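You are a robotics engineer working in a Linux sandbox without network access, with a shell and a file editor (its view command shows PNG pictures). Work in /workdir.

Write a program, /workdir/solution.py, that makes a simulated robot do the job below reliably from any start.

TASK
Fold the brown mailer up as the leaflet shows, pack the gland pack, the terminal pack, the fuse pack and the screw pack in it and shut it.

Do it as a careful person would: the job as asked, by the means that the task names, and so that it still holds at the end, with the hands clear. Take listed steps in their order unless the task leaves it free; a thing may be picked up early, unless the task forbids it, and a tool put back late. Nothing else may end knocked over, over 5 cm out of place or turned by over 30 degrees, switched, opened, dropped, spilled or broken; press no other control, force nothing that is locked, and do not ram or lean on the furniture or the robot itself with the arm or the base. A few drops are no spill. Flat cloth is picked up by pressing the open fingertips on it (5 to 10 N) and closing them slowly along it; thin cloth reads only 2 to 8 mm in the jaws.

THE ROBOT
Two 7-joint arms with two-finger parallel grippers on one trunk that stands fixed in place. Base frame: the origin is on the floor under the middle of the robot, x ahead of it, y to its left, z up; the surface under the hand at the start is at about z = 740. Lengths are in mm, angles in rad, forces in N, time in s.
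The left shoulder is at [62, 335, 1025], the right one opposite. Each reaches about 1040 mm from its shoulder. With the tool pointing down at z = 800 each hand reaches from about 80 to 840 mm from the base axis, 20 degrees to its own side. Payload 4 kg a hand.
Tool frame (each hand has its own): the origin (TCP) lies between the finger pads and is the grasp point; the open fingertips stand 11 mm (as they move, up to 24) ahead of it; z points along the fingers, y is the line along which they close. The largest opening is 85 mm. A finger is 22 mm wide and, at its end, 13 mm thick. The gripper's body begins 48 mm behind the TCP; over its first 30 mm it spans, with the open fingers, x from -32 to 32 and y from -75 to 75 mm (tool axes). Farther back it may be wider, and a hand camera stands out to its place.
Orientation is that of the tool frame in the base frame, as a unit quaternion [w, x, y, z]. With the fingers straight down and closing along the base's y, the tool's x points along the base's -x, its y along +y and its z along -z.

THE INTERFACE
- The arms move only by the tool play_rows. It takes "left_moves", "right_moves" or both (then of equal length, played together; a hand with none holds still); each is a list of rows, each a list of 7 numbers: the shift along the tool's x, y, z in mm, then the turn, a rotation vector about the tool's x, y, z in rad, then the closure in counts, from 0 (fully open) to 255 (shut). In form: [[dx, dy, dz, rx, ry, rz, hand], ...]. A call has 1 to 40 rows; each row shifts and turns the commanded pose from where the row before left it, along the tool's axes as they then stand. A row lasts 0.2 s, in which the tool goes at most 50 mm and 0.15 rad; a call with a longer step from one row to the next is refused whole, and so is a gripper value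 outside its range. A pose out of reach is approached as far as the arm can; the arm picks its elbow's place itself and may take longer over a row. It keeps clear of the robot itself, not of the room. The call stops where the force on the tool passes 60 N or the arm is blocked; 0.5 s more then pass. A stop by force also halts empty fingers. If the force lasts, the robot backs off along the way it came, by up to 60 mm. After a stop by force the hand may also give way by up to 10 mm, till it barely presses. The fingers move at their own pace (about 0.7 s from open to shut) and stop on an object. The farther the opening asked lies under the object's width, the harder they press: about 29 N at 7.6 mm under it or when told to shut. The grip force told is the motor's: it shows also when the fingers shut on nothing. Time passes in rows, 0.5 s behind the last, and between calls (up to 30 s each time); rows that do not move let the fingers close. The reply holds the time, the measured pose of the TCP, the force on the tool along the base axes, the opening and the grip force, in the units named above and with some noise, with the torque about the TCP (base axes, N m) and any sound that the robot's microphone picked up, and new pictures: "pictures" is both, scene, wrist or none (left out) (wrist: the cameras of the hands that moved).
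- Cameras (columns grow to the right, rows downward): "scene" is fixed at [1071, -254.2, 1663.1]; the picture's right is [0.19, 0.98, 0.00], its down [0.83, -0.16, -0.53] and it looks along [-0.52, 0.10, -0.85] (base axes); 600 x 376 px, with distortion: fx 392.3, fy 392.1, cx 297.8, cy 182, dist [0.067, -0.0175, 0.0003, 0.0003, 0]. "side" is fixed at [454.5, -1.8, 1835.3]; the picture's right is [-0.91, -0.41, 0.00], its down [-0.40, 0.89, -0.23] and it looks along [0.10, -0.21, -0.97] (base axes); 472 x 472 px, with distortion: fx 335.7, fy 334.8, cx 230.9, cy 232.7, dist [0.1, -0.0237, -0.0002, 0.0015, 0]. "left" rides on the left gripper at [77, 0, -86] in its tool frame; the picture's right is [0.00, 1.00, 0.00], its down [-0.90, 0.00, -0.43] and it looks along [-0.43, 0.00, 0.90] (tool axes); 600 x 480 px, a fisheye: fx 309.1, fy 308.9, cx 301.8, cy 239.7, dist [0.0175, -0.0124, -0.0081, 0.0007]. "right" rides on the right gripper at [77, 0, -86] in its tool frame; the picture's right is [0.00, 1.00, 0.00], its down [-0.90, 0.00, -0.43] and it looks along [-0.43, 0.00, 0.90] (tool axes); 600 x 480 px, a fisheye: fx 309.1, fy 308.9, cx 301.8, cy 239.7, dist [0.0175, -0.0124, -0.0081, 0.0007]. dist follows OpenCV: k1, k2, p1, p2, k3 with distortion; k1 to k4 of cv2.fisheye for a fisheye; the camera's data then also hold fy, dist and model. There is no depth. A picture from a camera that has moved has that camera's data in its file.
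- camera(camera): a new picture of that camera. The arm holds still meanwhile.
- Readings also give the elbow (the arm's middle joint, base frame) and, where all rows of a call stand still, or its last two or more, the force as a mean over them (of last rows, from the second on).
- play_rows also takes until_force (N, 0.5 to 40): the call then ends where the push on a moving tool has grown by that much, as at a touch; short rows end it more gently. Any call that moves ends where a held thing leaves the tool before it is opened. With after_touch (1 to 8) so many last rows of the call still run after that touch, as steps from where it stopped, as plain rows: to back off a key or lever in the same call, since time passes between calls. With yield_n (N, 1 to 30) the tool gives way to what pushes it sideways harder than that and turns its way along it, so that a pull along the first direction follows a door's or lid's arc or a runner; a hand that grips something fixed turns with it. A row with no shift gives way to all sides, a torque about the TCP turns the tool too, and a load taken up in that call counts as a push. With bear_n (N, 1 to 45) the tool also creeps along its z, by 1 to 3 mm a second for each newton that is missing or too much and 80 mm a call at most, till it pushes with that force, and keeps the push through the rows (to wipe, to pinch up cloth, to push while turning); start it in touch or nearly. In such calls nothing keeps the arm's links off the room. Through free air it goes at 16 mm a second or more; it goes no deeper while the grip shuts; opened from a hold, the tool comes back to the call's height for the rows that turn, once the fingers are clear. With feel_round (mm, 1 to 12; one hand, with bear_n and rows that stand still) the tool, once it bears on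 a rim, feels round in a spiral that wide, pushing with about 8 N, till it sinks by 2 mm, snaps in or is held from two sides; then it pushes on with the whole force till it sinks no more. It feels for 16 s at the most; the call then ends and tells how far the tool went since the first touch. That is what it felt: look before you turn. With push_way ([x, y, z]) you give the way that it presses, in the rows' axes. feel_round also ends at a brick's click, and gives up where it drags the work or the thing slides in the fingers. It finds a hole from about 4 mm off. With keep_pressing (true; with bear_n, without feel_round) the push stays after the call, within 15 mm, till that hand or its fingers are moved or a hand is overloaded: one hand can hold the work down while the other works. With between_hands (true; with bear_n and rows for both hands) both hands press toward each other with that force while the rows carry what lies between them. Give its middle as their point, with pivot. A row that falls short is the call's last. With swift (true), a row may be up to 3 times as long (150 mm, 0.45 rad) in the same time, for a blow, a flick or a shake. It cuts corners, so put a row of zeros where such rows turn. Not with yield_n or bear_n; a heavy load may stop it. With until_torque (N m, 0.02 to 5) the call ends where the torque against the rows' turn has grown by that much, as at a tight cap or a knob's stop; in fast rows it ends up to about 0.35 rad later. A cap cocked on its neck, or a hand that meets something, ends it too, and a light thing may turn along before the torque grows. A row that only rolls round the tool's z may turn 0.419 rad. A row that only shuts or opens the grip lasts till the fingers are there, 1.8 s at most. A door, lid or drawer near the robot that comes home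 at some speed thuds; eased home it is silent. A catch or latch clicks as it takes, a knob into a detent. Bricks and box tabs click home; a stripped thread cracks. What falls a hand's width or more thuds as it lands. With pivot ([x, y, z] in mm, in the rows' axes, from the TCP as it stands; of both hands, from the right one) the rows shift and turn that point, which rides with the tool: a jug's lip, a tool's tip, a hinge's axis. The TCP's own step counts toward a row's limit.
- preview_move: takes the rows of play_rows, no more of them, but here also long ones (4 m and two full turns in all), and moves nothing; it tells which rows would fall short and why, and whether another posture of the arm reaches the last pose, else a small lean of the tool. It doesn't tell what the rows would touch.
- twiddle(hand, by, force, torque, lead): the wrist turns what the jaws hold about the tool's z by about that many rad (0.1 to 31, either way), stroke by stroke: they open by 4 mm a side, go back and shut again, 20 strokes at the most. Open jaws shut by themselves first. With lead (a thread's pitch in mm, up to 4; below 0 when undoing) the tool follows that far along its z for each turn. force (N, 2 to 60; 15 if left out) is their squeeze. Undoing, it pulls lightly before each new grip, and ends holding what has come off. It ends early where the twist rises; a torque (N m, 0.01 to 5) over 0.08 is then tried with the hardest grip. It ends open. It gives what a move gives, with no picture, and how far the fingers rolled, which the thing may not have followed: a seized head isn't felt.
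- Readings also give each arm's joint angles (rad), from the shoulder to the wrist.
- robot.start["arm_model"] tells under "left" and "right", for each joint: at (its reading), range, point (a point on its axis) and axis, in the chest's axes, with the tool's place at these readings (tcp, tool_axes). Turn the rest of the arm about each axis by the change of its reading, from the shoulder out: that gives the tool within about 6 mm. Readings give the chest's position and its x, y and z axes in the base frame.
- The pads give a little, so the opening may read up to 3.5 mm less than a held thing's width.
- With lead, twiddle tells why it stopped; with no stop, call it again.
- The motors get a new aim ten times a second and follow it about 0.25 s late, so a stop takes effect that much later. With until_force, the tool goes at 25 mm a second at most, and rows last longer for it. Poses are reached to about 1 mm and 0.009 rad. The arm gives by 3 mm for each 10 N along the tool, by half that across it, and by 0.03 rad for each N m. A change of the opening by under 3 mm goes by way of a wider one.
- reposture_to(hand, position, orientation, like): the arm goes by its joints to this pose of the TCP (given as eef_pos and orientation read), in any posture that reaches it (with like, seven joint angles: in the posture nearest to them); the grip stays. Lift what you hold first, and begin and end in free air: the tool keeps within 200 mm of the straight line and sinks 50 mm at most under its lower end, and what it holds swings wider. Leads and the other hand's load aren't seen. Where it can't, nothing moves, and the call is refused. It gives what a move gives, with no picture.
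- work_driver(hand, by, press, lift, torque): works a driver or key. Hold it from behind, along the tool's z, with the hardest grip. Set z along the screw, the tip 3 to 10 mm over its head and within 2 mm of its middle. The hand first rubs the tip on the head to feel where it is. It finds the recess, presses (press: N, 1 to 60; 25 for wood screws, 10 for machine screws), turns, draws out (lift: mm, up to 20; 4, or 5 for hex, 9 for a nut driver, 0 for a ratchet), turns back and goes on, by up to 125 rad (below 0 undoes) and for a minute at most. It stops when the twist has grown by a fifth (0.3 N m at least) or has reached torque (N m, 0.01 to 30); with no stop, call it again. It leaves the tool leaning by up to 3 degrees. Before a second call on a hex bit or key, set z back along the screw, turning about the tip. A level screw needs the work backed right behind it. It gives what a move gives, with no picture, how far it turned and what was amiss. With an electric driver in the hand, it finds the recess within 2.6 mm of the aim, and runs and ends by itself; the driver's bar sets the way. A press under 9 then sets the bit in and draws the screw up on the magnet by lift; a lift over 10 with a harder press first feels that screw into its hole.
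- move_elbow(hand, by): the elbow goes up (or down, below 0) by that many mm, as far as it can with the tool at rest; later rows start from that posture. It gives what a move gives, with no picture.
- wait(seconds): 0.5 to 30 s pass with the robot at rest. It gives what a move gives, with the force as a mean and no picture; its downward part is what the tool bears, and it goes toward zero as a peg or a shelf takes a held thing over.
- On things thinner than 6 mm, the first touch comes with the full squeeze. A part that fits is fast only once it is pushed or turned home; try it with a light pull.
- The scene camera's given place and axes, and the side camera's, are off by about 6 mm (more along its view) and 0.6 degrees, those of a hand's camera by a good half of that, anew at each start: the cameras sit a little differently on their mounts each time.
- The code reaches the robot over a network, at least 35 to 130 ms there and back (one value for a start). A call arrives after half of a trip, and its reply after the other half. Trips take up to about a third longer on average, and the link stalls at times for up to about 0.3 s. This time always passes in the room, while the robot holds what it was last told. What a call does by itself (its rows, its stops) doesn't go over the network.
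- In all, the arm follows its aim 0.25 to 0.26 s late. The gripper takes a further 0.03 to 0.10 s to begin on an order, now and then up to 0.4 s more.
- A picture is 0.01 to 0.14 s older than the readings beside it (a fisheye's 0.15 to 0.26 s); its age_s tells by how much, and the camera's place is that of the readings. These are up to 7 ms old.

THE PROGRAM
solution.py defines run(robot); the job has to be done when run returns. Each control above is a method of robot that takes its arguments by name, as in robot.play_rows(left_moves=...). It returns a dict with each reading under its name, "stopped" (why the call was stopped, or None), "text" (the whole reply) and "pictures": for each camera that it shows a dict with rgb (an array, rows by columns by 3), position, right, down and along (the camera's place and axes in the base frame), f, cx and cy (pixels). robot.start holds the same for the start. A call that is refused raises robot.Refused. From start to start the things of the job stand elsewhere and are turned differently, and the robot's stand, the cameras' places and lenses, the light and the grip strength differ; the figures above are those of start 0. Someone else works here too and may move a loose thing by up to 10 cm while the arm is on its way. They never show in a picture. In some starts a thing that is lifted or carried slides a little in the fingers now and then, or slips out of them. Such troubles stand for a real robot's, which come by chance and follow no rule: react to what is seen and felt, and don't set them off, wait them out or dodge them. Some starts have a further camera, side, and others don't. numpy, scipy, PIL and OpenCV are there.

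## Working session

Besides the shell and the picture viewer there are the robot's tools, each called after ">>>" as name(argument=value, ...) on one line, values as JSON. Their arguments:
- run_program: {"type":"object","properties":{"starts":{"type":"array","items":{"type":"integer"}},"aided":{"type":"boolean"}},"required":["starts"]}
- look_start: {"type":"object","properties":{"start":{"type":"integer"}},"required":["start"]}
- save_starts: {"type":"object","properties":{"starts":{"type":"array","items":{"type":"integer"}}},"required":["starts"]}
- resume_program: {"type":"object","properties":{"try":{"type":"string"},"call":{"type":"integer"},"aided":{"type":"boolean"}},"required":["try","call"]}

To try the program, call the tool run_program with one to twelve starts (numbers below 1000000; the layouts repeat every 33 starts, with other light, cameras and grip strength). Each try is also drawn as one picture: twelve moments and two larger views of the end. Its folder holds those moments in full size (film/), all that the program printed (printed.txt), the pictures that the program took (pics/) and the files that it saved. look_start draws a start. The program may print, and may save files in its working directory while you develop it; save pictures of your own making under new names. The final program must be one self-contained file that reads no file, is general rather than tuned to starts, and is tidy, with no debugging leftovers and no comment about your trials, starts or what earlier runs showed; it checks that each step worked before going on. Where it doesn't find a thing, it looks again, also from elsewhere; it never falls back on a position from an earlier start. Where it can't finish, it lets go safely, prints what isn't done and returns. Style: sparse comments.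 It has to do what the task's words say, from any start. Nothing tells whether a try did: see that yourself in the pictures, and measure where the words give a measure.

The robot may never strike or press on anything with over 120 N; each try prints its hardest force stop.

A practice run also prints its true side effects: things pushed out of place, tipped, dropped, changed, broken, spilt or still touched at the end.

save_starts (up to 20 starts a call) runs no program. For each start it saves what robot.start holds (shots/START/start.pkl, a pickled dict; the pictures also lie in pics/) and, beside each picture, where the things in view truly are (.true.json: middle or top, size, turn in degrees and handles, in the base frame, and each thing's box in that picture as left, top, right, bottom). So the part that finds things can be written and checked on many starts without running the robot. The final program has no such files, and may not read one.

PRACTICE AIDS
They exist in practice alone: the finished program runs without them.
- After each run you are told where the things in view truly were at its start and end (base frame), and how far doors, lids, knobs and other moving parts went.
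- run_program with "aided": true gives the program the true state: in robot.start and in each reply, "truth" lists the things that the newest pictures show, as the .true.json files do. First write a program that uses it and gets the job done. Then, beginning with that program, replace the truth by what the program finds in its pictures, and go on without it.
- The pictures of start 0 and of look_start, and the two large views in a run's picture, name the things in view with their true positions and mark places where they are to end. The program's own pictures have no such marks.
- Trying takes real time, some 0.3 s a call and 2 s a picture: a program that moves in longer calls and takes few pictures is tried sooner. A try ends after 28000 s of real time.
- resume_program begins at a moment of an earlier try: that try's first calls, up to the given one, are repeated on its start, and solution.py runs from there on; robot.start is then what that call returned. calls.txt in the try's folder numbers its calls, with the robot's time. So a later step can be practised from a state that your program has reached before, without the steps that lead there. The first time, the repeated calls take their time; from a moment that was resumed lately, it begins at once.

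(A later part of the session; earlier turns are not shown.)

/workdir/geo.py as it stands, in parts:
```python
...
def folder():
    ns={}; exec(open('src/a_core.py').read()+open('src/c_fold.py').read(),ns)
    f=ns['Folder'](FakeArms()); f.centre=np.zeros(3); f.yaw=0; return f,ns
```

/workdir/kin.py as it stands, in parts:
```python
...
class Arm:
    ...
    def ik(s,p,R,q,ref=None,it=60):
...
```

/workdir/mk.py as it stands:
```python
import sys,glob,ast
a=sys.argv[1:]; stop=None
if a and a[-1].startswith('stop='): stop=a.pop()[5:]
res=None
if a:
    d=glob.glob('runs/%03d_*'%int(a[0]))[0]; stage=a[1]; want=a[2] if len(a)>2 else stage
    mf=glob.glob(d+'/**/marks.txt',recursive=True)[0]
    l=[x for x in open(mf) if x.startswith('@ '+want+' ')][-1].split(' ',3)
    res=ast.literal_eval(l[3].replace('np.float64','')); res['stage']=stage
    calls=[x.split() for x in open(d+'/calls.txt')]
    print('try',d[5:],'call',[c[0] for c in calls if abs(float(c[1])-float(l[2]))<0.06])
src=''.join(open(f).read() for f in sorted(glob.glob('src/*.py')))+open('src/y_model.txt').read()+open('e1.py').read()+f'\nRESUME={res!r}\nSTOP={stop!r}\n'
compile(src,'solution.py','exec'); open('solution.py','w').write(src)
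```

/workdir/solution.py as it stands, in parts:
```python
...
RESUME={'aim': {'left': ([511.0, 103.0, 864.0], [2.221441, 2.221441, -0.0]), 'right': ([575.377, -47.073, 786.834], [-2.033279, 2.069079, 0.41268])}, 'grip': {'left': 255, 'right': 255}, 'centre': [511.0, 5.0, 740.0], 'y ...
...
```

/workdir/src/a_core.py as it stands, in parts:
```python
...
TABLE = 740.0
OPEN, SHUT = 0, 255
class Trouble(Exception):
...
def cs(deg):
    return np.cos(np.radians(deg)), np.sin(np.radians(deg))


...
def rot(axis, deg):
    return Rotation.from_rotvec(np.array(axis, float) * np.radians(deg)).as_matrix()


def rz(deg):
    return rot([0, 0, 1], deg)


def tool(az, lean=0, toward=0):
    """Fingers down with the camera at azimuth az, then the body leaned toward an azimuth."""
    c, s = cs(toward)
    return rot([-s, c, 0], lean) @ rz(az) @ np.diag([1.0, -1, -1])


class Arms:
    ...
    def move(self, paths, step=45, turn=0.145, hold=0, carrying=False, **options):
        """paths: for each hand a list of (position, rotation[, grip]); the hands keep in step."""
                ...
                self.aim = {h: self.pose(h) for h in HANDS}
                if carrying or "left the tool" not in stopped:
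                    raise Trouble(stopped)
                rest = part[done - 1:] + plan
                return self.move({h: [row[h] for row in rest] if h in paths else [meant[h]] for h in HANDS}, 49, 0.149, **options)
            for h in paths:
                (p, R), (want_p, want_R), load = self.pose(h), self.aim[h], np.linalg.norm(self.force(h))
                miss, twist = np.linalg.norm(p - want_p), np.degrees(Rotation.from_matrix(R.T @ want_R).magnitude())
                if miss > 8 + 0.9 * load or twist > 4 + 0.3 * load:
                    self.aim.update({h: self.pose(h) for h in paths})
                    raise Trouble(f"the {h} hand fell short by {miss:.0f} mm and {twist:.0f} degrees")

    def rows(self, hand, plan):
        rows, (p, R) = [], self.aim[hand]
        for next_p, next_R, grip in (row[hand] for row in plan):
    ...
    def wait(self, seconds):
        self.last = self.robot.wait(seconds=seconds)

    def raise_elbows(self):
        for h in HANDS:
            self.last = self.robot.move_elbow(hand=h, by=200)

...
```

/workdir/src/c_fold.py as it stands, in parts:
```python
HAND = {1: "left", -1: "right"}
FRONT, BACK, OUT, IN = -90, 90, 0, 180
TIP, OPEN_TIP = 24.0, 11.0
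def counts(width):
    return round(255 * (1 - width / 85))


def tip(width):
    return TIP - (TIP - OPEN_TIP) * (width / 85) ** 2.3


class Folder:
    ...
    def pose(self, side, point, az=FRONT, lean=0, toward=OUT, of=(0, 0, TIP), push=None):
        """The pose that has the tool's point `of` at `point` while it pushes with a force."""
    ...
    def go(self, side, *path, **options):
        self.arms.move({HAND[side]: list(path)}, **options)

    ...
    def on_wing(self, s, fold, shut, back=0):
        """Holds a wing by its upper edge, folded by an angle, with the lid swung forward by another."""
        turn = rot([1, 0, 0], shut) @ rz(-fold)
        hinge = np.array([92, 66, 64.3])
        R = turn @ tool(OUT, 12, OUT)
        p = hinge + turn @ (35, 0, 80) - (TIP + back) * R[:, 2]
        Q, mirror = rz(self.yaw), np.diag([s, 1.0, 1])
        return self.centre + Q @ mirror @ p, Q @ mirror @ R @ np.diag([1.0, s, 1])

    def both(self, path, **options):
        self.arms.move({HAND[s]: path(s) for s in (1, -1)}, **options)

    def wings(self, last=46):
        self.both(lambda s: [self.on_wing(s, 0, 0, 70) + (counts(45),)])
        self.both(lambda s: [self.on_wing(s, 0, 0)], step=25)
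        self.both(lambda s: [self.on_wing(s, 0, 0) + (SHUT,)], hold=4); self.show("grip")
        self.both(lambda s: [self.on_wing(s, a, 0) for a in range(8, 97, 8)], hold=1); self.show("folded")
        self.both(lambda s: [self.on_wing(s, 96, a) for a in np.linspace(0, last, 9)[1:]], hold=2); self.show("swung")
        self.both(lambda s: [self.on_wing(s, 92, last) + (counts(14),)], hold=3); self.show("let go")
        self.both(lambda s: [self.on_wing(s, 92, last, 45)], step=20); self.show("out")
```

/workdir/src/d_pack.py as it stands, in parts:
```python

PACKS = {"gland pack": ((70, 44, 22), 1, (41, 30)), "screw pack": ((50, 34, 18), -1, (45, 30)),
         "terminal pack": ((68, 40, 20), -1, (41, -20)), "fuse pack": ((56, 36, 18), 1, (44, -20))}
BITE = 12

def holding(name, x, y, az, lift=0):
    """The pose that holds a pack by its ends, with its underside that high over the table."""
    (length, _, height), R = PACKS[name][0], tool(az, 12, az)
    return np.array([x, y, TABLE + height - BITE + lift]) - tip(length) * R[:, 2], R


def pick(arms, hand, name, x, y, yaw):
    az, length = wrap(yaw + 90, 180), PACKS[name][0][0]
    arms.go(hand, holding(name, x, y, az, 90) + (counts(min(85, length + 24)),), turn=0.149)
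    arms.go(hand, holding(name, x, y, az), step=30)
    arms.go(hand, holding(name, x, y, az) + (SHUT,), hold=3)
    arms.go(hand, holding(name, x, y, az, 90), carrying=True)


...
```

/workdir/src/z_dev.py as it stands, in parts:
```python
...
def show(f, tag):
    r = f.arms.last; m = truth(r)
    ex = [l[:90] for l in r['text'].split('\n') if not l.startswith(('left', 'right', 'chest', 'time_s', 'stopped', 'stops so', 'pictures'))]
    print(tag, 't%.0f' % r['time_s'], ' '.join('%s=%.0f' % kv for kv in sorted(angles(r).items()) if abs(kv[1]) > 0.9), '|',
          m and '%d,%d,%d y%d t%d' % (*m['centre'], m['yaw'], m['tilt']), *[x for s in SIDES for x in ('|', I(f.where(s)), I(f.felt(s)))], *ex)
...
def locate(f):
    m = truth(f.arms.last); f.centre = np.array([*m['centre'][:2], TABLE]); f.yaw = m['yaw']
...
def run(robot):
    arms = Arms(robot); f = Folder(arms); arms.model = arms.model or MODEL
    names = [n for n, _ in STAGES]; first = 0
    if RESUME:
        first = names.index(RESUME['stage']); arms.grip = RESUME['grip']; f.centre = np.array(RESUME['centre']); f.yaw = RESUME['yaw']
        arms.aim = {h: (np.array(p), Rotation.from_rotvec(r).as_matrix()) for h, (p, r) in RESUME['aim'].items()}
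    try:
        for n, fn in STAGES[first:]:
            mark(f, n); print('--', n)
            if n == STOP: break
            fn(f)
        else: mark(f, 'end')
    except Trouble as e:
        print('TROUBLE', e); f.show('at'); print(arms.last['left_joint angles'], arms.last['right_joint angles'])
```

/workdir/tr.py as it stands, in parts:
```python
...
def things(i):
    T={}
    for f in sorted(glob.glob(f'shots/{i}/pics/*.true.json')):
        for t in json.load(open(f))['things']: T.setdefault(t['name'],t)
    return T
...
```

```bash
cd /workdir
python3 - <<'E'
s=open('src/a_core.py').read()
s=s.replace('''                    raise Trouble(f"the {h} hand fell short by {miss:.0f} mm and {twist:.0f} degrees")
''','''                    raise Trouble(f"the {h} hand fell short by {miss:.0f} mm and {twist:.0f} degrees")
                if load < 1.5 and not plan:
                    self.aim[h] = p, R
''')
open('src/a_core.py','w').write(s)
s=open('src/c_fold.py').read()
s+='''
    def on_side(self, s, z=66, force=0):
        return self.pose(s, (107, 0, z - 1), az=OUT, lean=25, of=(0, 0, OPEN_TIP), push=(0, 0, -force)) + (OPEN,)

    def tuck(self, s):
        def at(v, z, lean):
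            return self.pose(s, (10, v, z), az=OUT, lean=np.hypot(lean, 8), toward=-np.degrees(np.arctan2(lean, 8)), of=(0, 42.5, OPEN_TIP)) + (OPEN,)

        def on_tuck(shut, fold, lean=35):
            (c, n), (c2, n2) = cs(shut), cs(shut + fold)
            lift = np.interp(shut + fold, (90, 150), (5, 1.5))
            return at(66 - 124.7 * n - 45 * n2 + lift * c2, 64.3 + 124.7 * c + 45 * c2 + lift * n2, lean)

        self.arms.move({HAND[-s]: [self.pose(-s, (200, -90, 130), az=-45, lean=25) + (OPEN,), self.on_side(-s, 110), self.on_side(-s, 72)],
                        HAND[s]: [self.pose(s, (150, -110, 170), az=-45, lean=25), self.pose(s, (130, -30, 260), az=OUT, lean=25, toward=FRONT), on_tuck(25, 0)]})
        self.go(-s, self.on_side(-s, force=22), step=5, hold=1); self.show("held")
        self.go(s, *[on_tuck(a, 0) for a in range(31, 88, 7)]); self.show("down")
        self.go(s, *[on_tuck(*a) for a in ((87, 10), (87, 20), (86, 32), (84, 45))]); self.show("45")
        self.go(s, *[on_tuck(*a) for a in ((81, 55), (77, 66), (73, 76))]); self.show("76")
        self.go(s, *[on_tuck(*a) for a in ((68, 83), (63, 88), (58, 93))]); self.show("93")
        self.go(s, *[on_tuck(*a) for a in ((56, 100, 32), (56, 107, 28), (57, 112, 24))]); self.show("112")
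        self.go(s, at(-55, 80, 21), at(-56, 73, 18), at(-57, 71, 14), at(-59, 71, 9), hold=1); self.show("in")
        self.go(s, at(-66, 70, 4), at(-72, 69, 0), hold=1); self.show("in2")
        self.go(s, at(-72, 100, 0)); self.show("off")
        self.go(s, at(-48, 100, 0))
        self.go(s, at(-48, 70, 0), step=12)
        self.go(s, at(-48, 58, 0), step=4, hold=2); self.show("pressed")
        self.go(s, at(-48, 110, 0)); self.show("off")
        self.go(-s, self.on_side(-s), self.on_side(-s, 110)); self.arms.wait(10); self.show("end")
'''
open('src/c_fold.py','w').write(s)
s=open('src/d_pack.py').read()
s=s.replace("BITE = 12","BITE = 11")
s+='''

def stow(folder, name):
    """Sets the held pack in the mailer, tipped so that the hand clears the side wall."""
    (length, _, height), side, (u, v) = PACKS[name]
    arms, hand, Q = folder.arms, HAND[side], rz(folder.yaw)
    tilt = np.degrees((18.5 + BITE - height) / (length + 32))
    foot = folder.centre + Q @ (side * (u - length / 2), v, 0)
    turn = rot(-side * Q[:, 1], tilt)

    def at(lift):
        p, R = holding(name, *(folder.centre + Q @ (side * u, v, 0))[:2], folder.yaw + FRONT)
        return foot + turn @ (p - foot) + (0, 0, lift), turn @ R

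    p, R = at(90)
    arms.go(hand, (p + Q @ (side * 40, -25 - v, 0), R), at(70), at(14), carrying=True)
    arms.go(hand, at(3), step=6, hold=1, carrying=True); folder.show("set")
    arms.go(hand, at(3) + (counts(length + 5),), hold=3)
    arms.go(hand, at(70), (p + Q @ (side * 60, -40 - v, 0), R), (p + Q @ (side * 190, -50 - v, 10), R))
'''
open('src/d_pack.py','w').write(s)
E
cat > e1.py <<'E'
SIDES=(1,-1)
AT={'gland pack':(732,377,-51),'terminal pack':(564,-339,5),'fuse pack':(528,341,-80),'screw pack':(631,-438,-90)}
def packs(f):
    a=f.arms; locate(f); f.go(-1,f.pose(-1,(250,-40,110)))
    for n in PACKS:
        pick(a,HAND[PACKS[n][1]],n,*AT[n]); stow(f,n)
    a.last=a.robot.camera(camera='scene'); print([(t['name'],t['centre'],t['yaw']) for t in a.last['truth'] if 'pack' in t['name']])
def wings(f):
    locate(f); f.both(lambda s:[f.pose(s,(190,0,230),az=OUT,lean=12)]); f.arms.raise_elbows(); f.wings()
STAGES=[('packs',packs),('wings',wings),('tuck',lambda f:(locate(f),f.tuck(1)))]
E
python3 mk.py 46 packs end
```

```text
try 046_start13 call ['153']
```

>>> resume_program(try="046_start13", call=153, aided=true)

```text
start 13: the program ran to its end; ended at 336 s after 1 calls; force stops 0; side effects: none; picture: runs/047_start13/film.png
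truly, at the start (base frame, mm): brown mailer middle [675.0, 100.0, 741.0], turned 97.0 degrees; gland pack middle [732.0, 377.0, 751.0], turned -51.0 degrees; brown mailer inside top [671.0, 100.0, 743.0], turned 97.0 degrees; terminal pack middle [564.0, -339.0, 750.0], turned 5.0 degrees; fuse pack middle [528.0, 341.0, 749.0], turned -80.0 degrees; screw pack middle [600.0, -181.0, 749.0], turned -57.0 degrees; brown mailer right inner wall middle [650.0, 303.0, 741.0], turned to 0.0 degrees (shut 90.0, open 0.0); brown mailer right back ear middle [566.0, 216.0, 741.0], turned to 0.0 degrees (shut 90.0, open 0.0); brown mailer left lid wing middle [501.0, -38.0, 741.0], turned to 0.0 degrees (shut 90.0, open 0.0); brown mailer right wall top middle [654.0, 269.0, 741.0], turned to 0.0 degrees (shut 90.0, open 0.0); brown mailer right lid wing middle [471.0, 191.0, 741.0], turned to 0.0 degrees (shut 90.0, open 0.0); brown mailer left back ear middle [598.0, -39.0, 741.0], turned to 0.0 degrees (shut 90.0, open 0.0); brown mailer right outer wall middle [658.0, 234.0, 741.0], turned to 0.0 degrees (shut 90.0, open 0.0); brown mailer left inner wall middle [701.0, -102.0, 741.0], turned to 0.0 degrees (shut 90.0, open 0.0); brown mailer left wall top middle [697.0, -68.0, 741.0], turned to 0.0 degrees (shut 90.0, open 0.0); brown mailer left outer wall middle [692.0, -34.0, 741.0], turned to 0.0 degrees (shut 90.0, open 0.0)
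truly, at the end (base frame, mm): brown mailer middle [510.0, -7.0, 741.0], turned 90.0 degrees; gland pack middle [732.0, 377.0, 751.0], turned -51.0 degrees; brown mailer inside top [506.0, -7.0, 743.0], turned 90.0 degrees; terminal pack middle [564.0, -339.0, 750.0], turned 5.0 degrees; fuse pack middle [528.0, 341.0, 749.0], turned -80.0 degrees; screw pack middle [630.0, -439.0, 749.0], turned -90.0 degrees; brown mailer right lid wing middle [446.0, 108.0, 868.0], turned to 1.3 degrees (shut 90.0, open 0.0); brown mailer right wall top middle [510.0, 93.0, 805.0], turned to 88.7 degrees (shut 90.0, open 0.0); brown mailer left wall top middle [510.0, -107.0, 804.0], turned to 93.5 degrees (shut 90.0, open 0.0); brown mailer left lid wing middle [446.0, -123.0, 868.0], turned to 1.2 degrees (shut 90.0, open 0.0); brown mailer right front ear middle [546.0, 93.0, 773.0], turned to 89.5 degrees (shut 90.0, open 0.0); brown mailer right outer wall middle [510.0, 96.0, 773.0], turned to 89.6 degrees (shut 90.0, open 0.0); brown mailer left front ear middle [546.0, -107.0, 773.0], turned to 89.5 degrees (shut 90.0, open 0.0); brown mailer right inner wall middle [510.0, 89.0, 774.0], turned to 90.7 degrees (shut 90.0, open 0.0); brown mailer left outer wall middle [510.0, -111.0, 773.0], turned to 89.6 degrees (shut 90.0, open 0.0); brown mailer left inner wall middle [510.0, -104.0, 773.0], turned to 85.9 degrees (shut 90.0, open 0.0)
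truly, parts that move: brown mailer right inner wall turns from 90 (shut) to 0 (open) degrees: 0 at the start, 0 to 90.7 on the way, 90.7 at the end; brown mailer right back ear turns from 90 (shut) to 0 (open) degrees: 0 at the start, 0 to 89.6 on the way, 89.6 at the end; brown mailer left lid wing turns from 90 (shut) to 0 (open) degrees: 0 at the start, 0 to 6.6 on the way, 1.2 at the end; brown mailer right wall top turns from 90 (shut) to 0 (open) degrees: 0 at the start, 0 to 88.9 on the way, 88.7 at the end; brown mailer right lid wing turns from 90 (shut) to 0 (open) degrees: 0 at the start, 0 to 1.4 on the way, 1.3 at the end; brown mailer left back ear turns from 90 (shut) to 0 (open) degrees: 0 at the start, -11.4 to 157.5 on the way, 89.6 at the end; brown mailer right outer wall turns from 90 (shut) to 0 (open) degrees: 0 at the start, 0 to 89.6 on the way, 89.6 at the end; brown mailer left inner wall turns from 90 (shut) to 0 (open) degrees: 0 at the start, 0 to 108.9 on the way, 85.9 at the end
-- packs
TROUBLE the right hand fell short by 10 mm and 1 degrees
at t336 lFE=90 lIW=86 lLW=1 lOW=90 lWT=94 rFE=90 rIW=91 rLW=1 rOW=90 rWT=89 | 510,-7,741 y90 t0 | (211.6 -36.5 130.5) (-0.2 0.2 -0.3) | (248.0 -36.4 101.4) (-0.2 0.0 0.2)
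[0.202, 0.579, 0.206, 1.632, -0.475, 0.974, -1.339] [0.147, 0.611, 0.017, 1.628, -0.04, 0.89, -0.106]
```

```bash
cd /workdir && sed -i 's/if miss > 8 + 0.9 \* load/if miss > 15 + 0.9 * load/' src/a_core.py && python3 mk.py 46 packs end
```

```text
try 046_start13 call ['153']
```

>>> resume_program(try="046_start13", call=153, aided=true)

```text
start 13: the program ran to its end; ended at 343 s after 5 calls; force stops 0; side effects: kit glands is still touched; picture: runs/048_start13/film.png
truly, at the start (base frame, mm): brown mailer middle [675.0, 100.0, 741.0], turned 97.0 degrees; gland pack middle [732.0, 377.0, 751.0], turned -51.0 degrees; brown mailer inside top [671.0, 100.0, 743.0], turned 97.0 degrees; terminal pack middle [564.0, -339.0, 750.0], turned 5.0 degrees; fuse pack middle [528.0, 341.0, 749.0], turned -80.0 degrees; screw pack middle [600.0, -181.0, 749.0], turned -57.0 degrees; brown mailer right inner wall middle [650.0, 303.0, 741.0], turned to 0.0 degrees (shut 90.0, open 0.0); brown mailer right back ear middle [566.0, 216.0, 741.0], turned to 0.0 degrees (shut 90.0, open 0.0); brown mailer left lid wing middle [501.0, -38.0, 741.0], turned to 0.0 degrees (shut 90.0, open 0.0); brown mailer right wall top middle [654.0, 269.0, 741.0], turned to 0.0 degrees (shut 90.0, open 0.0); brown mailer right lid wing middle [471.0, 191.0, 741.0], turned to 0.0 degrees (shut 90.0, open 0.0); brown mailer left back ear middle [598.0, -39.0, 741.0], turned to 0.0 degrees (shut 90.0, open 0.0); brown mailer right outer wall middle [658.0, 234.0, 741.0], turned to 0.0 degrees (shut 90.0, open 0.0); brown mailer left inner wall middle [701.0, -102.0, 741.0], turned to 0.0 degrees (shut 90.0, open 0.0); brown mailer left wall top middle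 [697.0, -68.0, 741.0], turned to 0.0 degrees (shut 90.0, open 0.0); brown mailer left outer wall middle [692.0, -34.0, 741.0], turned to 0.0 degrees (shut 90.0, open 0.0)
truly, at the end (base frame, mm): brown mailer middle [510.0, -7.0, 741.0], turned 90.0 degrees; gland pack middle [732.0, 378.0, 817.0], turned -50.0 degrees; brown mailer inside top [506.0, -7.0, 743.0], turned 90.0 degrees; terminal pack middle [564.0, -339.0, 750.0], turned 5.0 degrees; fuse pack middle [528.0, 341.0, 749.0], turned -80.0 degrees; screw pack middle [630.0, -439.0, 749.0], turned -90.0 degrees; brown mailer left wall top middle [510.0, -107.0, 804.0], turned to 93.5 degrees (shut 90.0, open 0.0); brown mailer left lid wing middle [446.0, -123.0, 868.0], turned to 1.2 degrees (shut 90.0, open 0.0); brown mailer left front ear middle [546.0, -107.0, 773.0], turned to 89.5 degrees (shut 90.0, open 0.0); brown mailer left outer wall middle [510.0, -111.0, 773.0], turned to 89.6 degrees (shut 90.0, open 0.0); brown mailer left inner wall middle [510.0, -104.0, 773.0], turned to 85.9 degrees (shut 90.0, open 0.0); brown mailer front wall middle [575.0, -7.0, 773.0], turned to 87.9 degrees (shut 90.0, open 0.0); brown mailer lid middle [446.0, -7.0, 867.0], turned to 2.4 degrees (shut 90.0, open 0.0); brown mailer tuck flap middle [448.0, -7.0, 957.0], turned to 0.8 degrees (shut 90.0, open 0.0); brown mailer back wall middle [445.0, -7.0, 773.0], turned to 88.8 degrees (shut 90.0, open 0.0); brown mailer right front ear middle [546.0, 93.0, 773.0], turned to 89.5 degrees (shut 90.0, open 0.0)
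truly, parts that move: brown mailer right inner wall turns from 90 (shut) to 0 (open) degrees: 0 at the start, 0 to 90.7 on the way, 90.7 at the end; brown mailer right back ear turns from 90 (shut) to 0 (open) degrees: 0 at the start, 0 to 0 on the way, 0 at the end; brown mailer left lid wing turns from 90 (shut) to 0 (open) degrees: 0 at the start, 0 to 1.2 on the way, 1.2 at the end; brown mailer right wall top turns from 90 (shut) to 0 (open) degrees: 0 at the start, 0 to 88.7 on the way, 88.7 at the end; brown mailer right lid wing turns from 90 (shut) to 0 (open) degrees: 0 at the start, 0 to 1.3 on the way, 1.3 at the end; brown mailer left back ear turns from 90 (shut) to 0 (open) degrees: 0 at the start, 0 to 0 on the way, 0 at the end; brown mailer right outer wall turns from 90 (shut) to 0 (open) degrees: 0 at the start, 0 to 89.6 on the way, 89.6 at the end; brown mailer left inner wall turns from 90 (shut) to 0 (open) degrees: 0 at the start, 0 to 85.9 on the way, 85.9 at the end
-- packs
TROUBLE the left hand fell short by 23 mm and 1 degrees
at t343 B=89 F=88 L=2 lFE=90 lIW=86 lLW=1 lOW=90 lWT=94 rFE=90 | 510,-7,741 y90 t0 | (383.3 -219.7 69.4) (-0.1 -0.7 -0.4) | (249.0 -36.8 102.5) (-0.3 0.2 0.3)
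[-0.14, 1.407, -0.644, 0.065, 0.517, 1.847, -0.607] [0.145, 0.609, 0.017, 1.627, -0.04, 0.894, -0.105]
```

```bash
cd /workdir && cat tr.py && python3 - <<'E'
from tr import things
import numpy as np
for i in range(33):
    T=things(i); out=[]
    for n in ('gland pack','fuse pack','terminal pack','screw pack'):
        t=T.get(n) if isinstance(T,dict) else None
        if t is None: out.append('   --    '); continue
        c=t['centre']; s=1 if n[0] in 'gf' else -1
        out.append('(%3d,%4d)%4d'%(c[0],c[1],np.hypot(c[0]-62,c[1]-s*335)))
    m=T['brown mailer']; l=[v for k,v in T.items() if 'leaflet' in k]
    print(i,*out,'M',m['centre'][:2],m['yaw'],'L',l and (l[0]['centre'],l[0].get('yaw')))
E
```

```text
import json,pickle,glob,numpy as np
def things(i):
    T={}
    for f in sorted(glob.glob(f'shots/{i}/pics/*.true.json')):
        for t in json.load(open(f))['things']: T.setdefault(t['name'],t)
    return T
if __name__=='__main__':
    names=set()
    for i in range(33):
        T=things(i); names|=set(T)
        m=T['brown mailer']
        s=pickle.load(open(f'shots/{i}/start.pkl','rb'))
        b=np.array(T['brown mailer back wall']['centre'])-m['centre'] if 'brown mailer back wall' in T else [0,0]
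        print(i,m['centre'],m['size'],m['yaw'],'lid dir %.0f'%np.degrees(np.arctan2(b[1],b[0])),[ (n[0],T[n]['centre'][:2],T[n]['size'],T[n]['yaw']) if n in T else None for n in ['gland pack','terminal pack','fuse pack','screw pack']][:4], list(s['pictures']), s['chest position'])
    print(names)
0 (559, 308) 497 (600, 196) 555 (522,-490) 485 (433,-239) 383 M [585.0, -159.0] -67.0 L []
1 (462, 239) 411 (423, 353) 361 (451,-379) 391 (493,-502) 462 M [579.0, -134.0] 13.0 L []
2 (467, 319) 405 (311, 215) 276 (358,-182) 333 (524,-334) 462 M [541.0, -36.0] -50.0 L []
3 (510, 339) 448 (432, 310) 370 (452,-148) 432 (481,-269) 424 M [646.0, 28.0] 69.0 L []
4 (641, 131) 613 (430, 293) 370 (382,-388) 324 (456,-466) 415 M [447.0, -103.0] -80.0 L []
5 (339, 385) 281 (608, 317) 546 (413,-201) 375 (324,-257) 273 M [401.0, 80.0] -132.0 L []
6 (426, 230) 378 (439, 482) 404 (630,-135) 602 (445,-126) 436 M [611.0, 115.0] -126.0 L []
7 (623, 310) 561 (467, 366) 406 (722,-318) 660 (492,-277) 433 M [611.0, 54.0] -167.0 L []
8 (365, 359) 303 (286, 269) 233 (297,-158) 294 (324,-265) 271 M [496.0, 71.0] -30.0 L []
9 (591, 229) 539 (401, 215) 359 (682,-316) 620 (423,-269) 366 M [628.0, -124.0] 1.0 L []
10 (375, 332) 313 (391, 203) 354 (415,-233) 367 (544,-428) 490 M [531.0, 24.0] -125.0 L []
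11 (514, 294) 453 (317, 282) 260 (503,-305) 442 (300,-326) 238 M [353.0, -39.0] -86.0 L []
12 (621, 342) 559 (446, 399) 389 (609,-407) 551 (591,-272) 532 M [388.0, 57.0] -110.0 L []
13 (732, 377) 671 (528, 341) 466 (564,-339) 502 (600,-181) 559 M [675.0, 100.0] 97.0 L []
14 (496, 247) 442 (529, 384) 469 (546,-385) 486 (570,-290) 509 M [437.0, -38.0] -96.0 L []
15 (524, 319) 462 (686, 201) 638 (451,-450) 405 (563,-421) 508 M [584.0, -179.0] 39.0 L []
16 (636, 352) 574 (436, 231) 388 (600,-247) 545 (569,-397) 510 M [599.0, -20.0] 4.0 L []
17 (401, 307) 340 (494, 343) 432 (396,-143) 385 (502,-322) 440 M [562.0, -2.0] -53.0 L []
18 (507, 345) 445 (477, 480) 439 (372,-362) 311 (580,-378) 519 M [500.0, -7.0] 18.0 L []
19 (437, 203) 397 (479, 381) 419 (394,-380) 335 (378,-232) 332 M [617.0, 48.0] -171.0 L []
20 (513, 200) 470 (315, 366) 254 (401,-300) 340 (636,-440) 583 M [437.0, -33.0] -69.0 L []
21 (460, 370) 399 (561, 390) 502 (675,-175) 633 (429,-153) 409 M [487.0, 82.0] -56.0 L []
22 (342, 359) 281 (624, 241) 569 (543,-368) 482 (328,-343) 266 M [423.0, 16.0] -110.0 L []
23 (565, 323) 503 (510, 239) 458 (465,-302) 404 (619,-413) 562 M [520.0, -58.0] -71.0 L []
24 (644, 291) 583 (363, 377) 303 (488,-200) 446 (406,-235) 358 M [421.0, 114.0] -113.0 L []
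25 (456, 442) 408 (513, 212) 467 (706,-339) 644 (516,-394) 457 M [541.0, -91.0] 130.0 L []
26 (658, 256) 601 (457, 219) 411 (720,-285) 659 (498,-364) 436 M [559.0, -3.0] -87.0 L []
27 (604, 294) 543 (445, 258) 390 (488,-362) 426 (406,-283) 347 M [547.0, -57.0] -90.0 L []
28 (395, 201) 358 (465,  38) 500 (368,-247) 318 (345,-162) 331 M [580.0, -213.0] -112.0 L []
29 (624, 220) 573 (514, 272) 456 (470,-451) 424 (376,-399) 320 M [459.0, -112.0] -116.0 L []
30 (351, 262) 298 (495, 255) 440 (586,-457) 538 (395,  32) 495 M [580.0, -104.0] -107.0 L []
31 (589, 244) 534 (479, 359) 417 (640,-319) 578 (403,-239) 354 M [574.0, 14.0] -127.0 L []
32 (526, 218) 478 (655, 141) 623 (755,-335) 693 (709,-462) 659 M [607.0, -107.0] 144.0 L []
```

```bash
cd /workdir; python3 - <<'E'
s=open('src/d_pack.py').read()
s=s.replace("1, (41, 30)), \"screw","1, (41, 25)), \"screw").replace("(45, 30)),","(45, 21)),").replace("(41, -20)","(41, -24)").replace("(44, -20)","(44, -24)")
s=s.replace('''    (length, _, height), R = PACKS[name][0], tool(az, 12, az)
    return np.array([x, y, TABLE + height - BITE + lift]) - tip(length) * R[:, 2], R''','''    ((length, _, height), _, (_, v)), R = PACKS[name], tool(az)
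    return np.array([x, y, TABLE + height - BITE + lift]) + R @ (max(v - 14, 0), 0, -tip(length)), R''')
open('src/d_pack.py','w').write(s)
E
python3 mk.py 46 packs end
```

```text
try 046_start13 call ['153']
```

>>> resume_program(try="046_start13", call=153, aided=true)

```text
start 13: the program crashed; ended at 397 s after 34 calls; force stops 0; side effects: none; picture: runs/049_start13/film.png
truly, at the start (base frame, mm): brown mailer middle [675.0, 100.0, 741.0], turned 97.0 degrees; gland pack middle [732.0, 377.0, 751.0], turned -51.0 degrees; brown mailer inside top [671.0, 100.0, 743.0], turned 97.0 degrees; terminal pack middle [564.0, -339.0, 750.0], turned 5.0 degrees; fuse pack middle [528.0, 341.0, 749.0], turned -80.0 degrees; screw pack middle [600.0, -181.0, 749.0], turned -57.0 degrees; brown mailer right inner wall middle [650.0, 303.0, 741.0], turned to 0.0 degrees (shut 90.0, open 0.0); brown mailer right back ear middle [566.0, 216.0, 741.0], turned to 0.0 degrees (shut 90.0, open 0.0); brown mailer left lid wing middle [501.0, -38.0, 741.0], turned to 0.0 degrees (shut 90.0, open 0.0); brown mailer right wall top middle [654.0, 269.0, 741.0], turned to 0.0 degrees (shut 90.0, open 0.0); brown mailer right lid wing middle [471.0, 191.0, 741.0], turned to 0.0 degrees (shut 90.0, open 0.0); brown mailer left back ear middle [598.0, -39.0, 741.0], turned to 0.0 degrees (shut 90.0, open 0.0); brown mailer right outer wall middle [658.0, 234.0, 741.0], turned to 0.0 degrees (shut 90.0, open 0.0); brown mailer left inner wall middle [701.0, -102.0, 741.0], turned to 0.0 degrees (shut 90.0, open 0.0); brown mailer left wall top middle [697.0, -68.0, 741.0], turned to 0.0 degrees (shut 90.0, open 0.0); brown mailer left outer wall middle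 [692.0, -34.0, 741.0], turned to 0.0 degrees (shut 90.0, open 0.0)
truly, at the end (base frame, mm): brown mailer middle [504.0, -12.0, 741.0], turned 90.0 degrees; gland pack middle [484.0, 28.0, 754.0], turned -90.0 degrees; brown mailer inside top [500.0, -12.0, 743.0], turned 90.0 degrees; terminal pack middle [533.0, -49.0, 753.0], turned 90.0 degrees; fuse pack middle [535.0, 38.0, 752.0], turned -89.0 degrees; screw pack middle [487.0, -51.0, 752.0], turned -90.0 degrees; brown mailer left wall top middle [504.0, -112.0, 804.0], turned to 93.4 degrees (shut 90.0, open 0.0); brown mailer right wall top middle [504.0, 88.0, 805.0], turned to 88.7 degrees (shut 90.0, open 0.0); brown mailer left front ear middle [541.0, -112.0, 773.0], turned to 89.5 degrees (shut 90.0, open 0.0); brown mailer left outer wall middle [504.0, -115.0, 773.0], turned to 89.6 degrees (shut 90.0, open 0.0); brown mailer right outer wall middle [504.0, 92.0, 773.0], turned to 89.6 degrees (shut 90.0, open 0.0); brown mailer left lid wing middle [440.0, -127.0, 868.0], turned to 1.2 degrees (shut 90.0, open 0.0); brown mailer left inner wall middle [504.0, -108.0, 773.0], turned to 85.9 degrees (shut 90.0, open 0.0); brown mailer right lid wing middle [440.0, 104.0, 868.0], turned to 1.3 degrees (shut 90.0, open 0.0); brown mailer right inner wall middle [504.0, 85.0, 774.0], turned to 90.7 degrees (shut 90.0, open 0.0); brown mailer right back ear middle [468.0, 88.0, 772.0], turned to 89.6 degrees (shut 90.0, open 0.0)
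truly, parts that move: brown mailer right inner wall turns from 90 (shut) to 0 (open) degrees: 0 at the start, 0 to 90.7 on the way, 90.7 at the end; brown mailer right back ear turns from 90 (shut) to 0 (open) degrees: 0 at the start, 0 to 89.6 on the way, 89.6 at the end; brown mailer left lid wing turns from 90 (shut) to 0 (open) degrees: 0 at the start, 0 to 1.2 on the way, 1.2 at the end; brown mailer right wall top turns from 90 (shut) to 0 (open) degrees: 0 at the start, 0 to 88.7 on the way, 88.7 at the end; brown mailer right lid wing turns from 90 (shut) to 0 (open) degrees: 0 at the start, 0 to 1.3 on the way, 1.3 at the end; brown mailer left back ear turns from 90 (shut) to 0 (open) degrees: 0 at the start, 0 to 0 on the way, 0 at the end; brown mailer right outer wall turns from 90 (shut) to 0 (open) degrees: 0 at the start, 0 to 89.6 on the way, 89.6 at the end; brown mailer left inner wall turns from 90 (shut) to 0 (open) degrees: 0 at the start, 0 to 85.9 on the way, 85.9 at the end
-- packs
set t345 B=89 F=88 L=1 lIW=86 lWT=93 rFE=90 rIW=91 rLW=1 rOW=90 rWT=89 | 506,-6,741 y90 t0 | (40.4 14.4 11.7) (-1.1 -1.0 3.0) | (248.9 -36.7 102.7) (-0.6 -0.3 0.4)
set t362 B=89 F=88 L=2 lFE=90 lIW=86 lLW=1 lOW=90 lWT=93 rIW=91 rWT=89 | 504,-10,741 y90 t0 | (228.8 -59.8 102.1) (0.0 -0.3 0.3) | (42.8 13.8 10.8) (0.0 1.5 3.9)
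set t377 B=89 F=88 L=2 lFE=90 lIW=86 lOW=90 lWT=93 rFE=90 rIW=91 rOW=90 | 504,-12,741 y90 t0 | (228.9 -59.7 102.1) (-0.2 -0.5 -0.2) | (41.3 -23.2 9.2) (0.4 2.3 4.5)
set t392 B=89 F=88 L=2 lFE=90 lIW=86 rFE=90 rIW=91 rLW=1 rOW=90 rWT=89 | 504,-12,741 y90 t0 | (43.9 -25.3 13.5) (0.6 1.5 9.5) | (233.7 -52.9 100.1) (-0.6 -0.2 0.4)
[('gland pack', [484.0, 28.0, 754.0], -90.0), ('terminal pack', [533.0, -49.0, 753.0], 90.0), ('fuse pack', [535.0, 38.0, 752.0], -89.0), ('screw pack', [487.0, -51.0, 752.0], -90.0)]
Traceback (most recent call last):
  File "solution.py", line 470, in run
    mark(f, n); print('--', n)
    ~~~~^^^^^^
  File "solution.py", line 461, in mark
    print('@', name, a.last['time_s'], dict(aim={h: (a.aim[h][0].round(3).tolist(), Rotation.from_matrix(a.aim[h][1]).as_rotvec().round(6).tolist()) for h in HANDS}, grip=a.grip, centre=f.centre.tolist(), yaw=f.yaw), file=open('marks.txt', 'a'))
                     ~~~~~~^^^^^^^^^^
KeyError: 'time_s'
```

```bash
cd /workdir && tail -3 runs/049_start13/calls.txt && python3 - <<'E'
s=open('src/z_dev.py').read()
s=s.replace("        arms.aim = {h:","        if 'aim' in RESUME: arms.aim = {h:")
open('src/z_dev.py','w').write(s)
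c=[x.split() for x in open('runs/049_start13/calls.txt')][-2]
open('runs/049_start13/marks.txt','a').write("@ wings %s {'grip':{'left':72,'right':36},'centre':[504,-12,740],'yaw':90}\n"%c[1])
s=open('e1.py').read()
s=s.replace("a.last=a.robot.camera(camera='scene'); print([(t['name'],t['centre'],t['yaw']) for t in a.last['truth']","print([(t['name'],t['centre'],t['yaw']) for t in a.robot.camera(camera='scene')['truth']")
open('e1.py','w').write(s)
E
python3 mk.py 49 wings
```

```text
185 394.1 s play_rows
186 396.9 s play_rows
187 396.9 s camera
try 049_start13 call ['186', '187']
```

>>> resume_program(try="049_start13", call=186, aided=true)

```text
start 13: the program ran to its end; ended at 409 s after 8 calls; force stops 0; side effects: kit box right dust is still touched; kit box left dust is still touched; picture: runs/050_start13/film.png
truly, at the start (base frame, mm): brown mailer middle [675.0, 100.0, 741.0], turned 97.0 degrees; gland pack middle [732.0, 377.0, 751.0], turned -51.0 degrees; brown mailer inside top [671.0, 100.0, 743.0], turned 97.0 degrees; terminal pack middle [564.0, -339.0, 750.0], turned 5.0 degrees; fuse pack middle [528.0, 341.0, 749.0], turned -80.0 degrees; screw pack middle [600.0, -181.0, 749.0], turned -57.0 degrees; brown mailer right inner wall middle [650.0, 303.0, 741.0], turned to 0.0 degrees (shut 90.0, open 0.0); brown mailer right back ear middle [566.0, 216.0, 741.0], turned to 0.0 degrees (shut 90.0, open 0.0); brown mailer left lid wing middle [501.0, -38.0, 741.0], turned to 0.0 degrees (shut 90.0, open 0.0); brown mailer right wall top middle [654.0, 269.0, 741.0], turned to 0.0 degrees (shut 90.0, open 0.0); brown mailer right lid wing middle [471.0, 191.0, 741.0], turned to 0.0 degrees (shut 90.0, open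 0.0); brown mailer left back ear middle [598.0, -39.0, 741.0], turned to 0.0 degrees (shut 90.0, open 0.0); brown mailer right outer wall middle [658.0, 234.0, 741.0], turned to 0.0 degrees (shut 90.0, open 0.0); brown mailer left inner wall middle [701.0, -102.0, 741.0], turned to 0.0 degrees (shut 90.0, open 0.0); brown mailer left wall top middle [697.0, -68.0, 741.0], turned to 0.0 degrees (shut 90.0, open 0.0); brown mailer left outer wall middle [692.0, -34.0, 741.0], turned to 0.0 degrees (shut 90.0, open 0.0)
truly, at the end (base frame, mm): brown mailer middle [502.0, -14.0, 741.0], turned 91.0 degrees; gland pack middle [480.0, 30.0, 754.0], turned -88.0 degrees; brown mailer inside top [498.0, -14.0, 743.0], turned 91.0 degrees; terminal pack middle [532.0, -46.0, 753.0], turned 91.0 degrees; fuse pack middle [533.0, 39.0, 752.0], turned -88.0 degrees; screw pack middle [487.0, -52.0, 752.0], turned -88.0 degrees; brown mailer left lid wing middle [491.0, -104.0, 850.0], turned to 94.2 degrees (shut 90.0, open 0.0); brown mailer right lid wing middle [489.0, 75.0, 850.0], turned to 96.9 degrees (shut 90.0, open 0.0); brown mailer right wall top middle [501.0, 86.0, 805.0], turned to 88.4 degrees (shut 90.0, open 0.0); brown mailer left wall top middle [503.0, -114.0, 804.0], turned to 92.9 degrees (shut 90.0, open 0.0); brown mailer lid middle [468.0, -14.0, 860.0], turned to 26.4 degrees (shut 90.0, open 0.0); brown mailer right inner wall middle [501.0, 83.0, 774.0], turned to 90.9 degrees (shut 90.0, open 0.0); brown mailer right front ear middle [537.0, 87.0, 773.0], turned to 89.5 degrees (shut 90.0, open 0.0); brown mailer left inner wall middle [503.0, -110.0, 773.0], turned to 86.4 degrees (shut 90.0, open 0.0); brown mailer left front ear middle [539.0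, -114.0, 773.0], turned to 89.5 degrees (shut 90.0, open 0.0); brown mailer left outer wall middle [503.0, -117.0, 773.0], turned to 89.6 degrees (shut 90.0, open 0.0)
truly, parts that move: brown mailer right inner wall turns from 90 (shut) to 0 (open) degrees: 0 at the start, 0 to 90.9 on the way, 90.9 at the end; brown mailer right back ear turns from 90 (shut) to 0 (open) degrees: 0 at the start, 0 to 0 on the way, 0 at the end; brown mailer left lid wing turns from 90 (shut) to 0 (open) degrees: 0 at the start, -0.4 to 95 on the way, 94.2 at the end; brown mailer right wall top turns from 90 (shut) to 0 (open) degrees: 0 at the start, 0 to 88.7 on the way, 88.4 at the end; brown mailer right lid wing turns from 90 (shut) to 0 (open) degrees: 0 at the start, 0 to 96.9 on the way, 96.9 at the end; brown mailer left back ear turns from 90 (shut) to 0 (open) degrees: 0 at the start, 0 to 0 on the way, 0 at the end; brown mailer right outer wall turns from 90 (shut) to 0 (open) degrees: 0 at the start, 0 to 89.6 on the way, 89.6 at the end; brown mailer left inner wall turns from 90 (shut) to 0 (open) degrees: 0 at the start, 0 to 86.4 on the way, 86.4 at the end
-- wings
grip t403 L=2 lIW=86 lOW=90 lWT=93 rIW=91 rOW=90 rWT=89 | 504,-16,741 y89 t0 | (127.1 65.9 144.5) (0.2 0.2 0.0) | (126.7 66.2 144.1) (0.2 -0.2 0.0)
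folded t407 lIW=86 lLW=95 lOW=90 lWT=93 rIW=91 rLW=96 rOW=90 rWT=89 | 505,-15,742 y90 t0 | (88.6 31.7 144.9) (-2.8 0.3 0.5) | (88.6 31.0 145.5) (-1.2 0.8 -1.9)
TROUBLE the left hand fell short by 36 mm and 18 degrees
at t409 L=26 lFE=90 lIW=86 lLW=94 lOW=90 lWT=93 rFE=90 rIW=91 rLW=97 rWT=88 | 502,-14,741 y91 t0 | (89.1 -0.4 118.8) (-1.1 0.5 0.2) | (88.3 -4.2 119.7) (-2.1 0.3 2.2)
[0.319, 1.264, -0.311, 0.456, -0.003, 2.07, -0.393] [0.271, 1.225, -0.274, 0.545, -0.019, 2.039, -0.367]
```

```bash
cd /workdir; python3 - <<'E'
s=open('src/c_fold.py').read()
s=s.replace("R = turn @ tool(OUT, 12, OUT)","R = turn @ tool(OUT)").replace("turn @ (35, 0, 80)","turn @ (44, 0, 78)")
open('src/c_fold.py','w').write(s)
E
cat > t6.py <<'E'
from geo import *
import kin
f,ns=folder(); A=kin.Arm('left'); print(A.rng[5])
for x in (510,480,450,420,390):
    f.centre=np.array([x,0,740.]); f.yaw=90; o=[]
    for L in range(30,62,4):
        p,R=f.on_wing(1,94,L); q0=np.array([0.319,1.1,-0.311,0.7,0,1.9,-0.393]); A.rng[5]=[-3,3]
        q,e=A.ik(p,R,q0); o.append('%d:%.2f%s'%(L,q[5],'!' if e>.01 else ''))
    print(x,*o)
E
python3 t6.py
```

```text
[-2.04  2.04]
510 30:1.78 34:1.90 38:2.04 42:2.30 46:1.94! 50:2.11! 54:2.27! 58:2.45!
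480 30:1.67 34:1.77 38:1.88 42:2.00 46:2.15 50:2.39! 54:2.38! 58:2.58!
450 30:1.58 34:1.67 38:1.77 42:1.87 46:1.97 50:2.08 54:2.22 58:2.49!
420 30:1.50 34:1.59 38:1.67 42:1.76 46:1.85 50:1.94 54:2.03 58:2.14
390 30:1.43 34:1.51 38:1.59 42:1.66 46:1.74 50:1.82 54:1.91 58:1.99
```

```bash
cd /workdir && python3 - <<'E'
s=open('src/c_fold.py').read()
s=s.replace("def wings(self, last=46):","def wings(self, last=41):")
s=s.replace('''        self.both(lambda s: [self.on_wing(s, a, 0) for a in range(8, 97, 8)], hold=1); self.show("folded")
        self.both(lambda s: [self.on_wing(s, 96, a) for a in np.linspace(0, last, 9)[1:]], hold=2); self.show("swung")
''','''        self.centre[0] = 472
        self.both(lambda s: [self.on_wing(s, 0, 0)], step=12); self.show("drawn")
        self.both(lambda s: [self.on_wing(s, a, 0) for a in range(7, 96, 8)], hold=1); self.show("folded")
        self.both(lambda s: [self.on_wing(s, 95, a) for a in np.linspace(0, last, 9)[1:]], hold=8); self.show("swung")
''')
open('src/c_fold.py','w').write(s)
E
python3 mk.py 49 wings
```

```text
try 049_start13 call ['186', '187']
```

>>> resume_program(try="049_start13", call=186, aided=true)

```text
start 13: the program ran to its end; ended at 413 s after 11 calls; force stops 0; side effects: none; picture: runs/051_start13/film.png
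truly, at the start (base frame, mm): brown mailer middle [675.0, 100.0, 741.0], turned 97.0 degrees; gland pack middle [732.0, 377.0, 751.0], turned -51.0 degrees; brown mailer inside top [671.0, 100.0, 743.0], turned 97.0 degrees; terminal pack middle [564.0, -339.0, 750.0], turned 5.0 degrees; fuse pack middle [528.0, 341.0, 749.0], turned -80.0 degrees; screw pack middle [600.0, -181.0, 749.0], turned -57.0 degrees; brown mailer right inner wall middle [650.0, 303.0, 741.0], turned to 0.0 degrees (shut 90.0, open 0.0); brown mailer right back ear middle [566.0, 216.0, 741.0], turned to 0.0 degrees (shut 90.0, open 0.0); brown mailer left lid wing middle [501.0, -38.0, 741.0], turned to 0.0 degrees (shut 90.0, open 0.0); brown mailer right wall top middle [654.0, 269.0, 741.0], turned to 0.0 degrees (shut 90.0, open 0.0); brown mailer right lid wing middle [471.0, 191.0, 741.0], turned to 0.0 degrees (shut 90.0, open 0.0); brown mailer left back ear middle [598.0, -39.0, 741.0], turned to 0.0 degrees (shut 90.0, open 0.0); brown mailer right outer wall middle [658.0, 234.0, 741.0], turned to 0.0 degrees (shut 90.0, open 0.0); brown mailer left inner wall middle [701.0, -102.0, 741.0], turned to 0.0 degrees (shut 90.0, open 0.0); brown mailer left wall top middle [697.0, -68.0, 741.0], turned to 0.0 degrees (shut 90.0, open 0.0); brown mailer left outer wall middle [692.0, -34.0, 741.0], turned to 0.0 degrees (shut 90.0, open 0.0)
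truly, at the end (base frame, mm): brown mailer middle [480.0, -14.0, 741.0], turned 89.0 degrees; gland pack middle [459.0, 30.0, 754.0], turned -89.0 degrees; brown mailer inside top [476.0, -14.0, 743.0], turned 89.0 degrees; terminal pack middle [510.0, -47.0, 753.0], turned 90.0 degrees; fuse pack middle [513.0, 37.0, 752.0], turned -90.0 degrees; screw pack middle [464.0, -52.0, 752.0], turned -90.0 degrees; brown mailer right lid wing middle [458.0, 92.0, 859.0], turned to 52.9 degrees (shut 90.0, open 0.0); brown mailer left lid wing middle [454.0, -120.0, 859.0], turned to 52.4 degrees (shut 90.0, open 0.0); brown mailer right wall top middle [482.0, 86.0, 805.0], turned to 88.5 degrees (shut 90.0, open 0.0); brown mailer left wall top middle [479.0, -115.0, 804.0], turned to 93.0 degrees (shut 90.0, open 0.0); brown mailer right front ear middle [518.0, 85.0, 773.0], turned to 89.5 degrees (shut 90.0, open 0.0); brown mailer right inner wall middle [482.0, 82.0, 774.0], turned to 90.9 degrees (shut 90.0, open 0.0); brown mailer right outer wall middle [482.0, 89.0, 773.0], turned to 89.6 degrees (shut 90.0, open 0.0); brown mailer left inner wall middle [479.0, -111.0, 773.0], turned to 86.4 degrees (shut 90.0, open 0.0); brown mailer left outer wall middle [478.0, -118.0, 773.0], turned to 89.6 degrees (shut 90.0, open 0.0); brown mailer lid middle [438.0, -14.0, 864.0], turned to 17.8 degrees (shut 90.0, open 0.0)
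truly, parts that move: brown mailer right inner wall turns from 90 (shut) to 0 (open) degrees: 0 at the start, 0 to 90.9 on the way, 90.9 at the end; brown mailer right back ear turns from 90 (shut) to 0 (open) degrees: 0 at the start, 0 to 89.6 on the way, 89.6 at the end; brown mailer left lid wing turns from 90 (shut) to 0 (open) degrees: 0 at the start, 0 to 94 on the way, 52.4 at the end; brown mailer right wall top turns from 90 (shut) to 0 (open) degrees: 0 at the start, 0 to 88.7 on the way, 88.5 at the end; brown mailer right lid wing turns from 90 (shut) to 0 (open) degrees: 0 at the start, -0.1 to 95.3 on the way, 52.9 at the end; brown mailer left back ear turns from 90 (shut) to 0 (open) degrees: 0 at the start, 0 to 0 on the way, 0 at the end; brown mailer right outer wall turns from 90 (shut) to 0 (open) degrees: 0 at the start, 0 to 89.6 on the way, 89.6 at the end; brown mailer left inner wall turns from 90 (shut) to 0 (open) degrees: 0 at the start, 0 to 86.4 on the way, 86.4 at the end
-- wings
grip t403 L=2 lOW=90 lWT=93 rBE=90 rIW=91 rOW=90 rWT=89 | 504,-16,741 y89 t0 | (135.6 65.4 142.1) (-1.4 0.1 0.2) | (135.7 66.6 143.0) (-0.9 -0.3 0.3)
drawn t404 L=1 lOW=90 lWT=93 rBE=90 rIW=91 rOW=90 rWT=89 | 471,-15,742 y89 t0 | (136.4 66.1 142.0) (-3.6 -0.7 0.2) | (135.4 65.9 142.9) (-4.6 -0.5 0.1)
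folded t407 L=1 lIW=86 lLW=94 lWT=93 rBE=90 rIW=91 rLW=95 rOW=90 rWT=89 | 472,-13,742 y90 t0 | (88.9 22.7 142.6) (-2.3 -0.3 -0.5) | (88.4 21.2 143.0) (-3.2 1.2 2.5)
swung t411 lFE=90 lIW=86 lLW=94 lOW=90 lWT=93 rFE=90 rIW=91 rLW=94 rOW=90 rWT=88 | 468,-15,742 y89 t0 | (88.9 -17.6 94.7) (-4.1 0.3 0.2) | (88.6 -17.9 95.6) (-4.7 -0.1 1.5)
let go t412 lFE=90 lIW=86 lLW=81 lOW=90 lWT=93 rFE=90 rIW=91 rLW=84 rOW=90 rWT=88 | 469,-14,741 y89 t0 | (92.2 -17.8 95.0) (1.2 -0.2 0.7) | (93.7 -18.5 95.0) (0.8 0.0 0.1)
TROUBLE the left hand fell short by 26 mm and 0 degrees
at t413 lFE=90 lIW=86 lLW=52 lOW=90 lWT=93 rFE=90 rIW=91 rLW=53 rOW=90 rWT=88 | 480,-14,741 y89 t0 | (91.2 -30.7 108.8) (0.0 0.0 0.6) | (89.3 -37.9 116.7) (0.3 1.2 0.0)
[0.314, 1.278, -0.279, 0.468, -0.044, 2.059, -0.443] [0.291, 1.218, -0.117, 0.555, -0.155, 2.033, -0.375]
```

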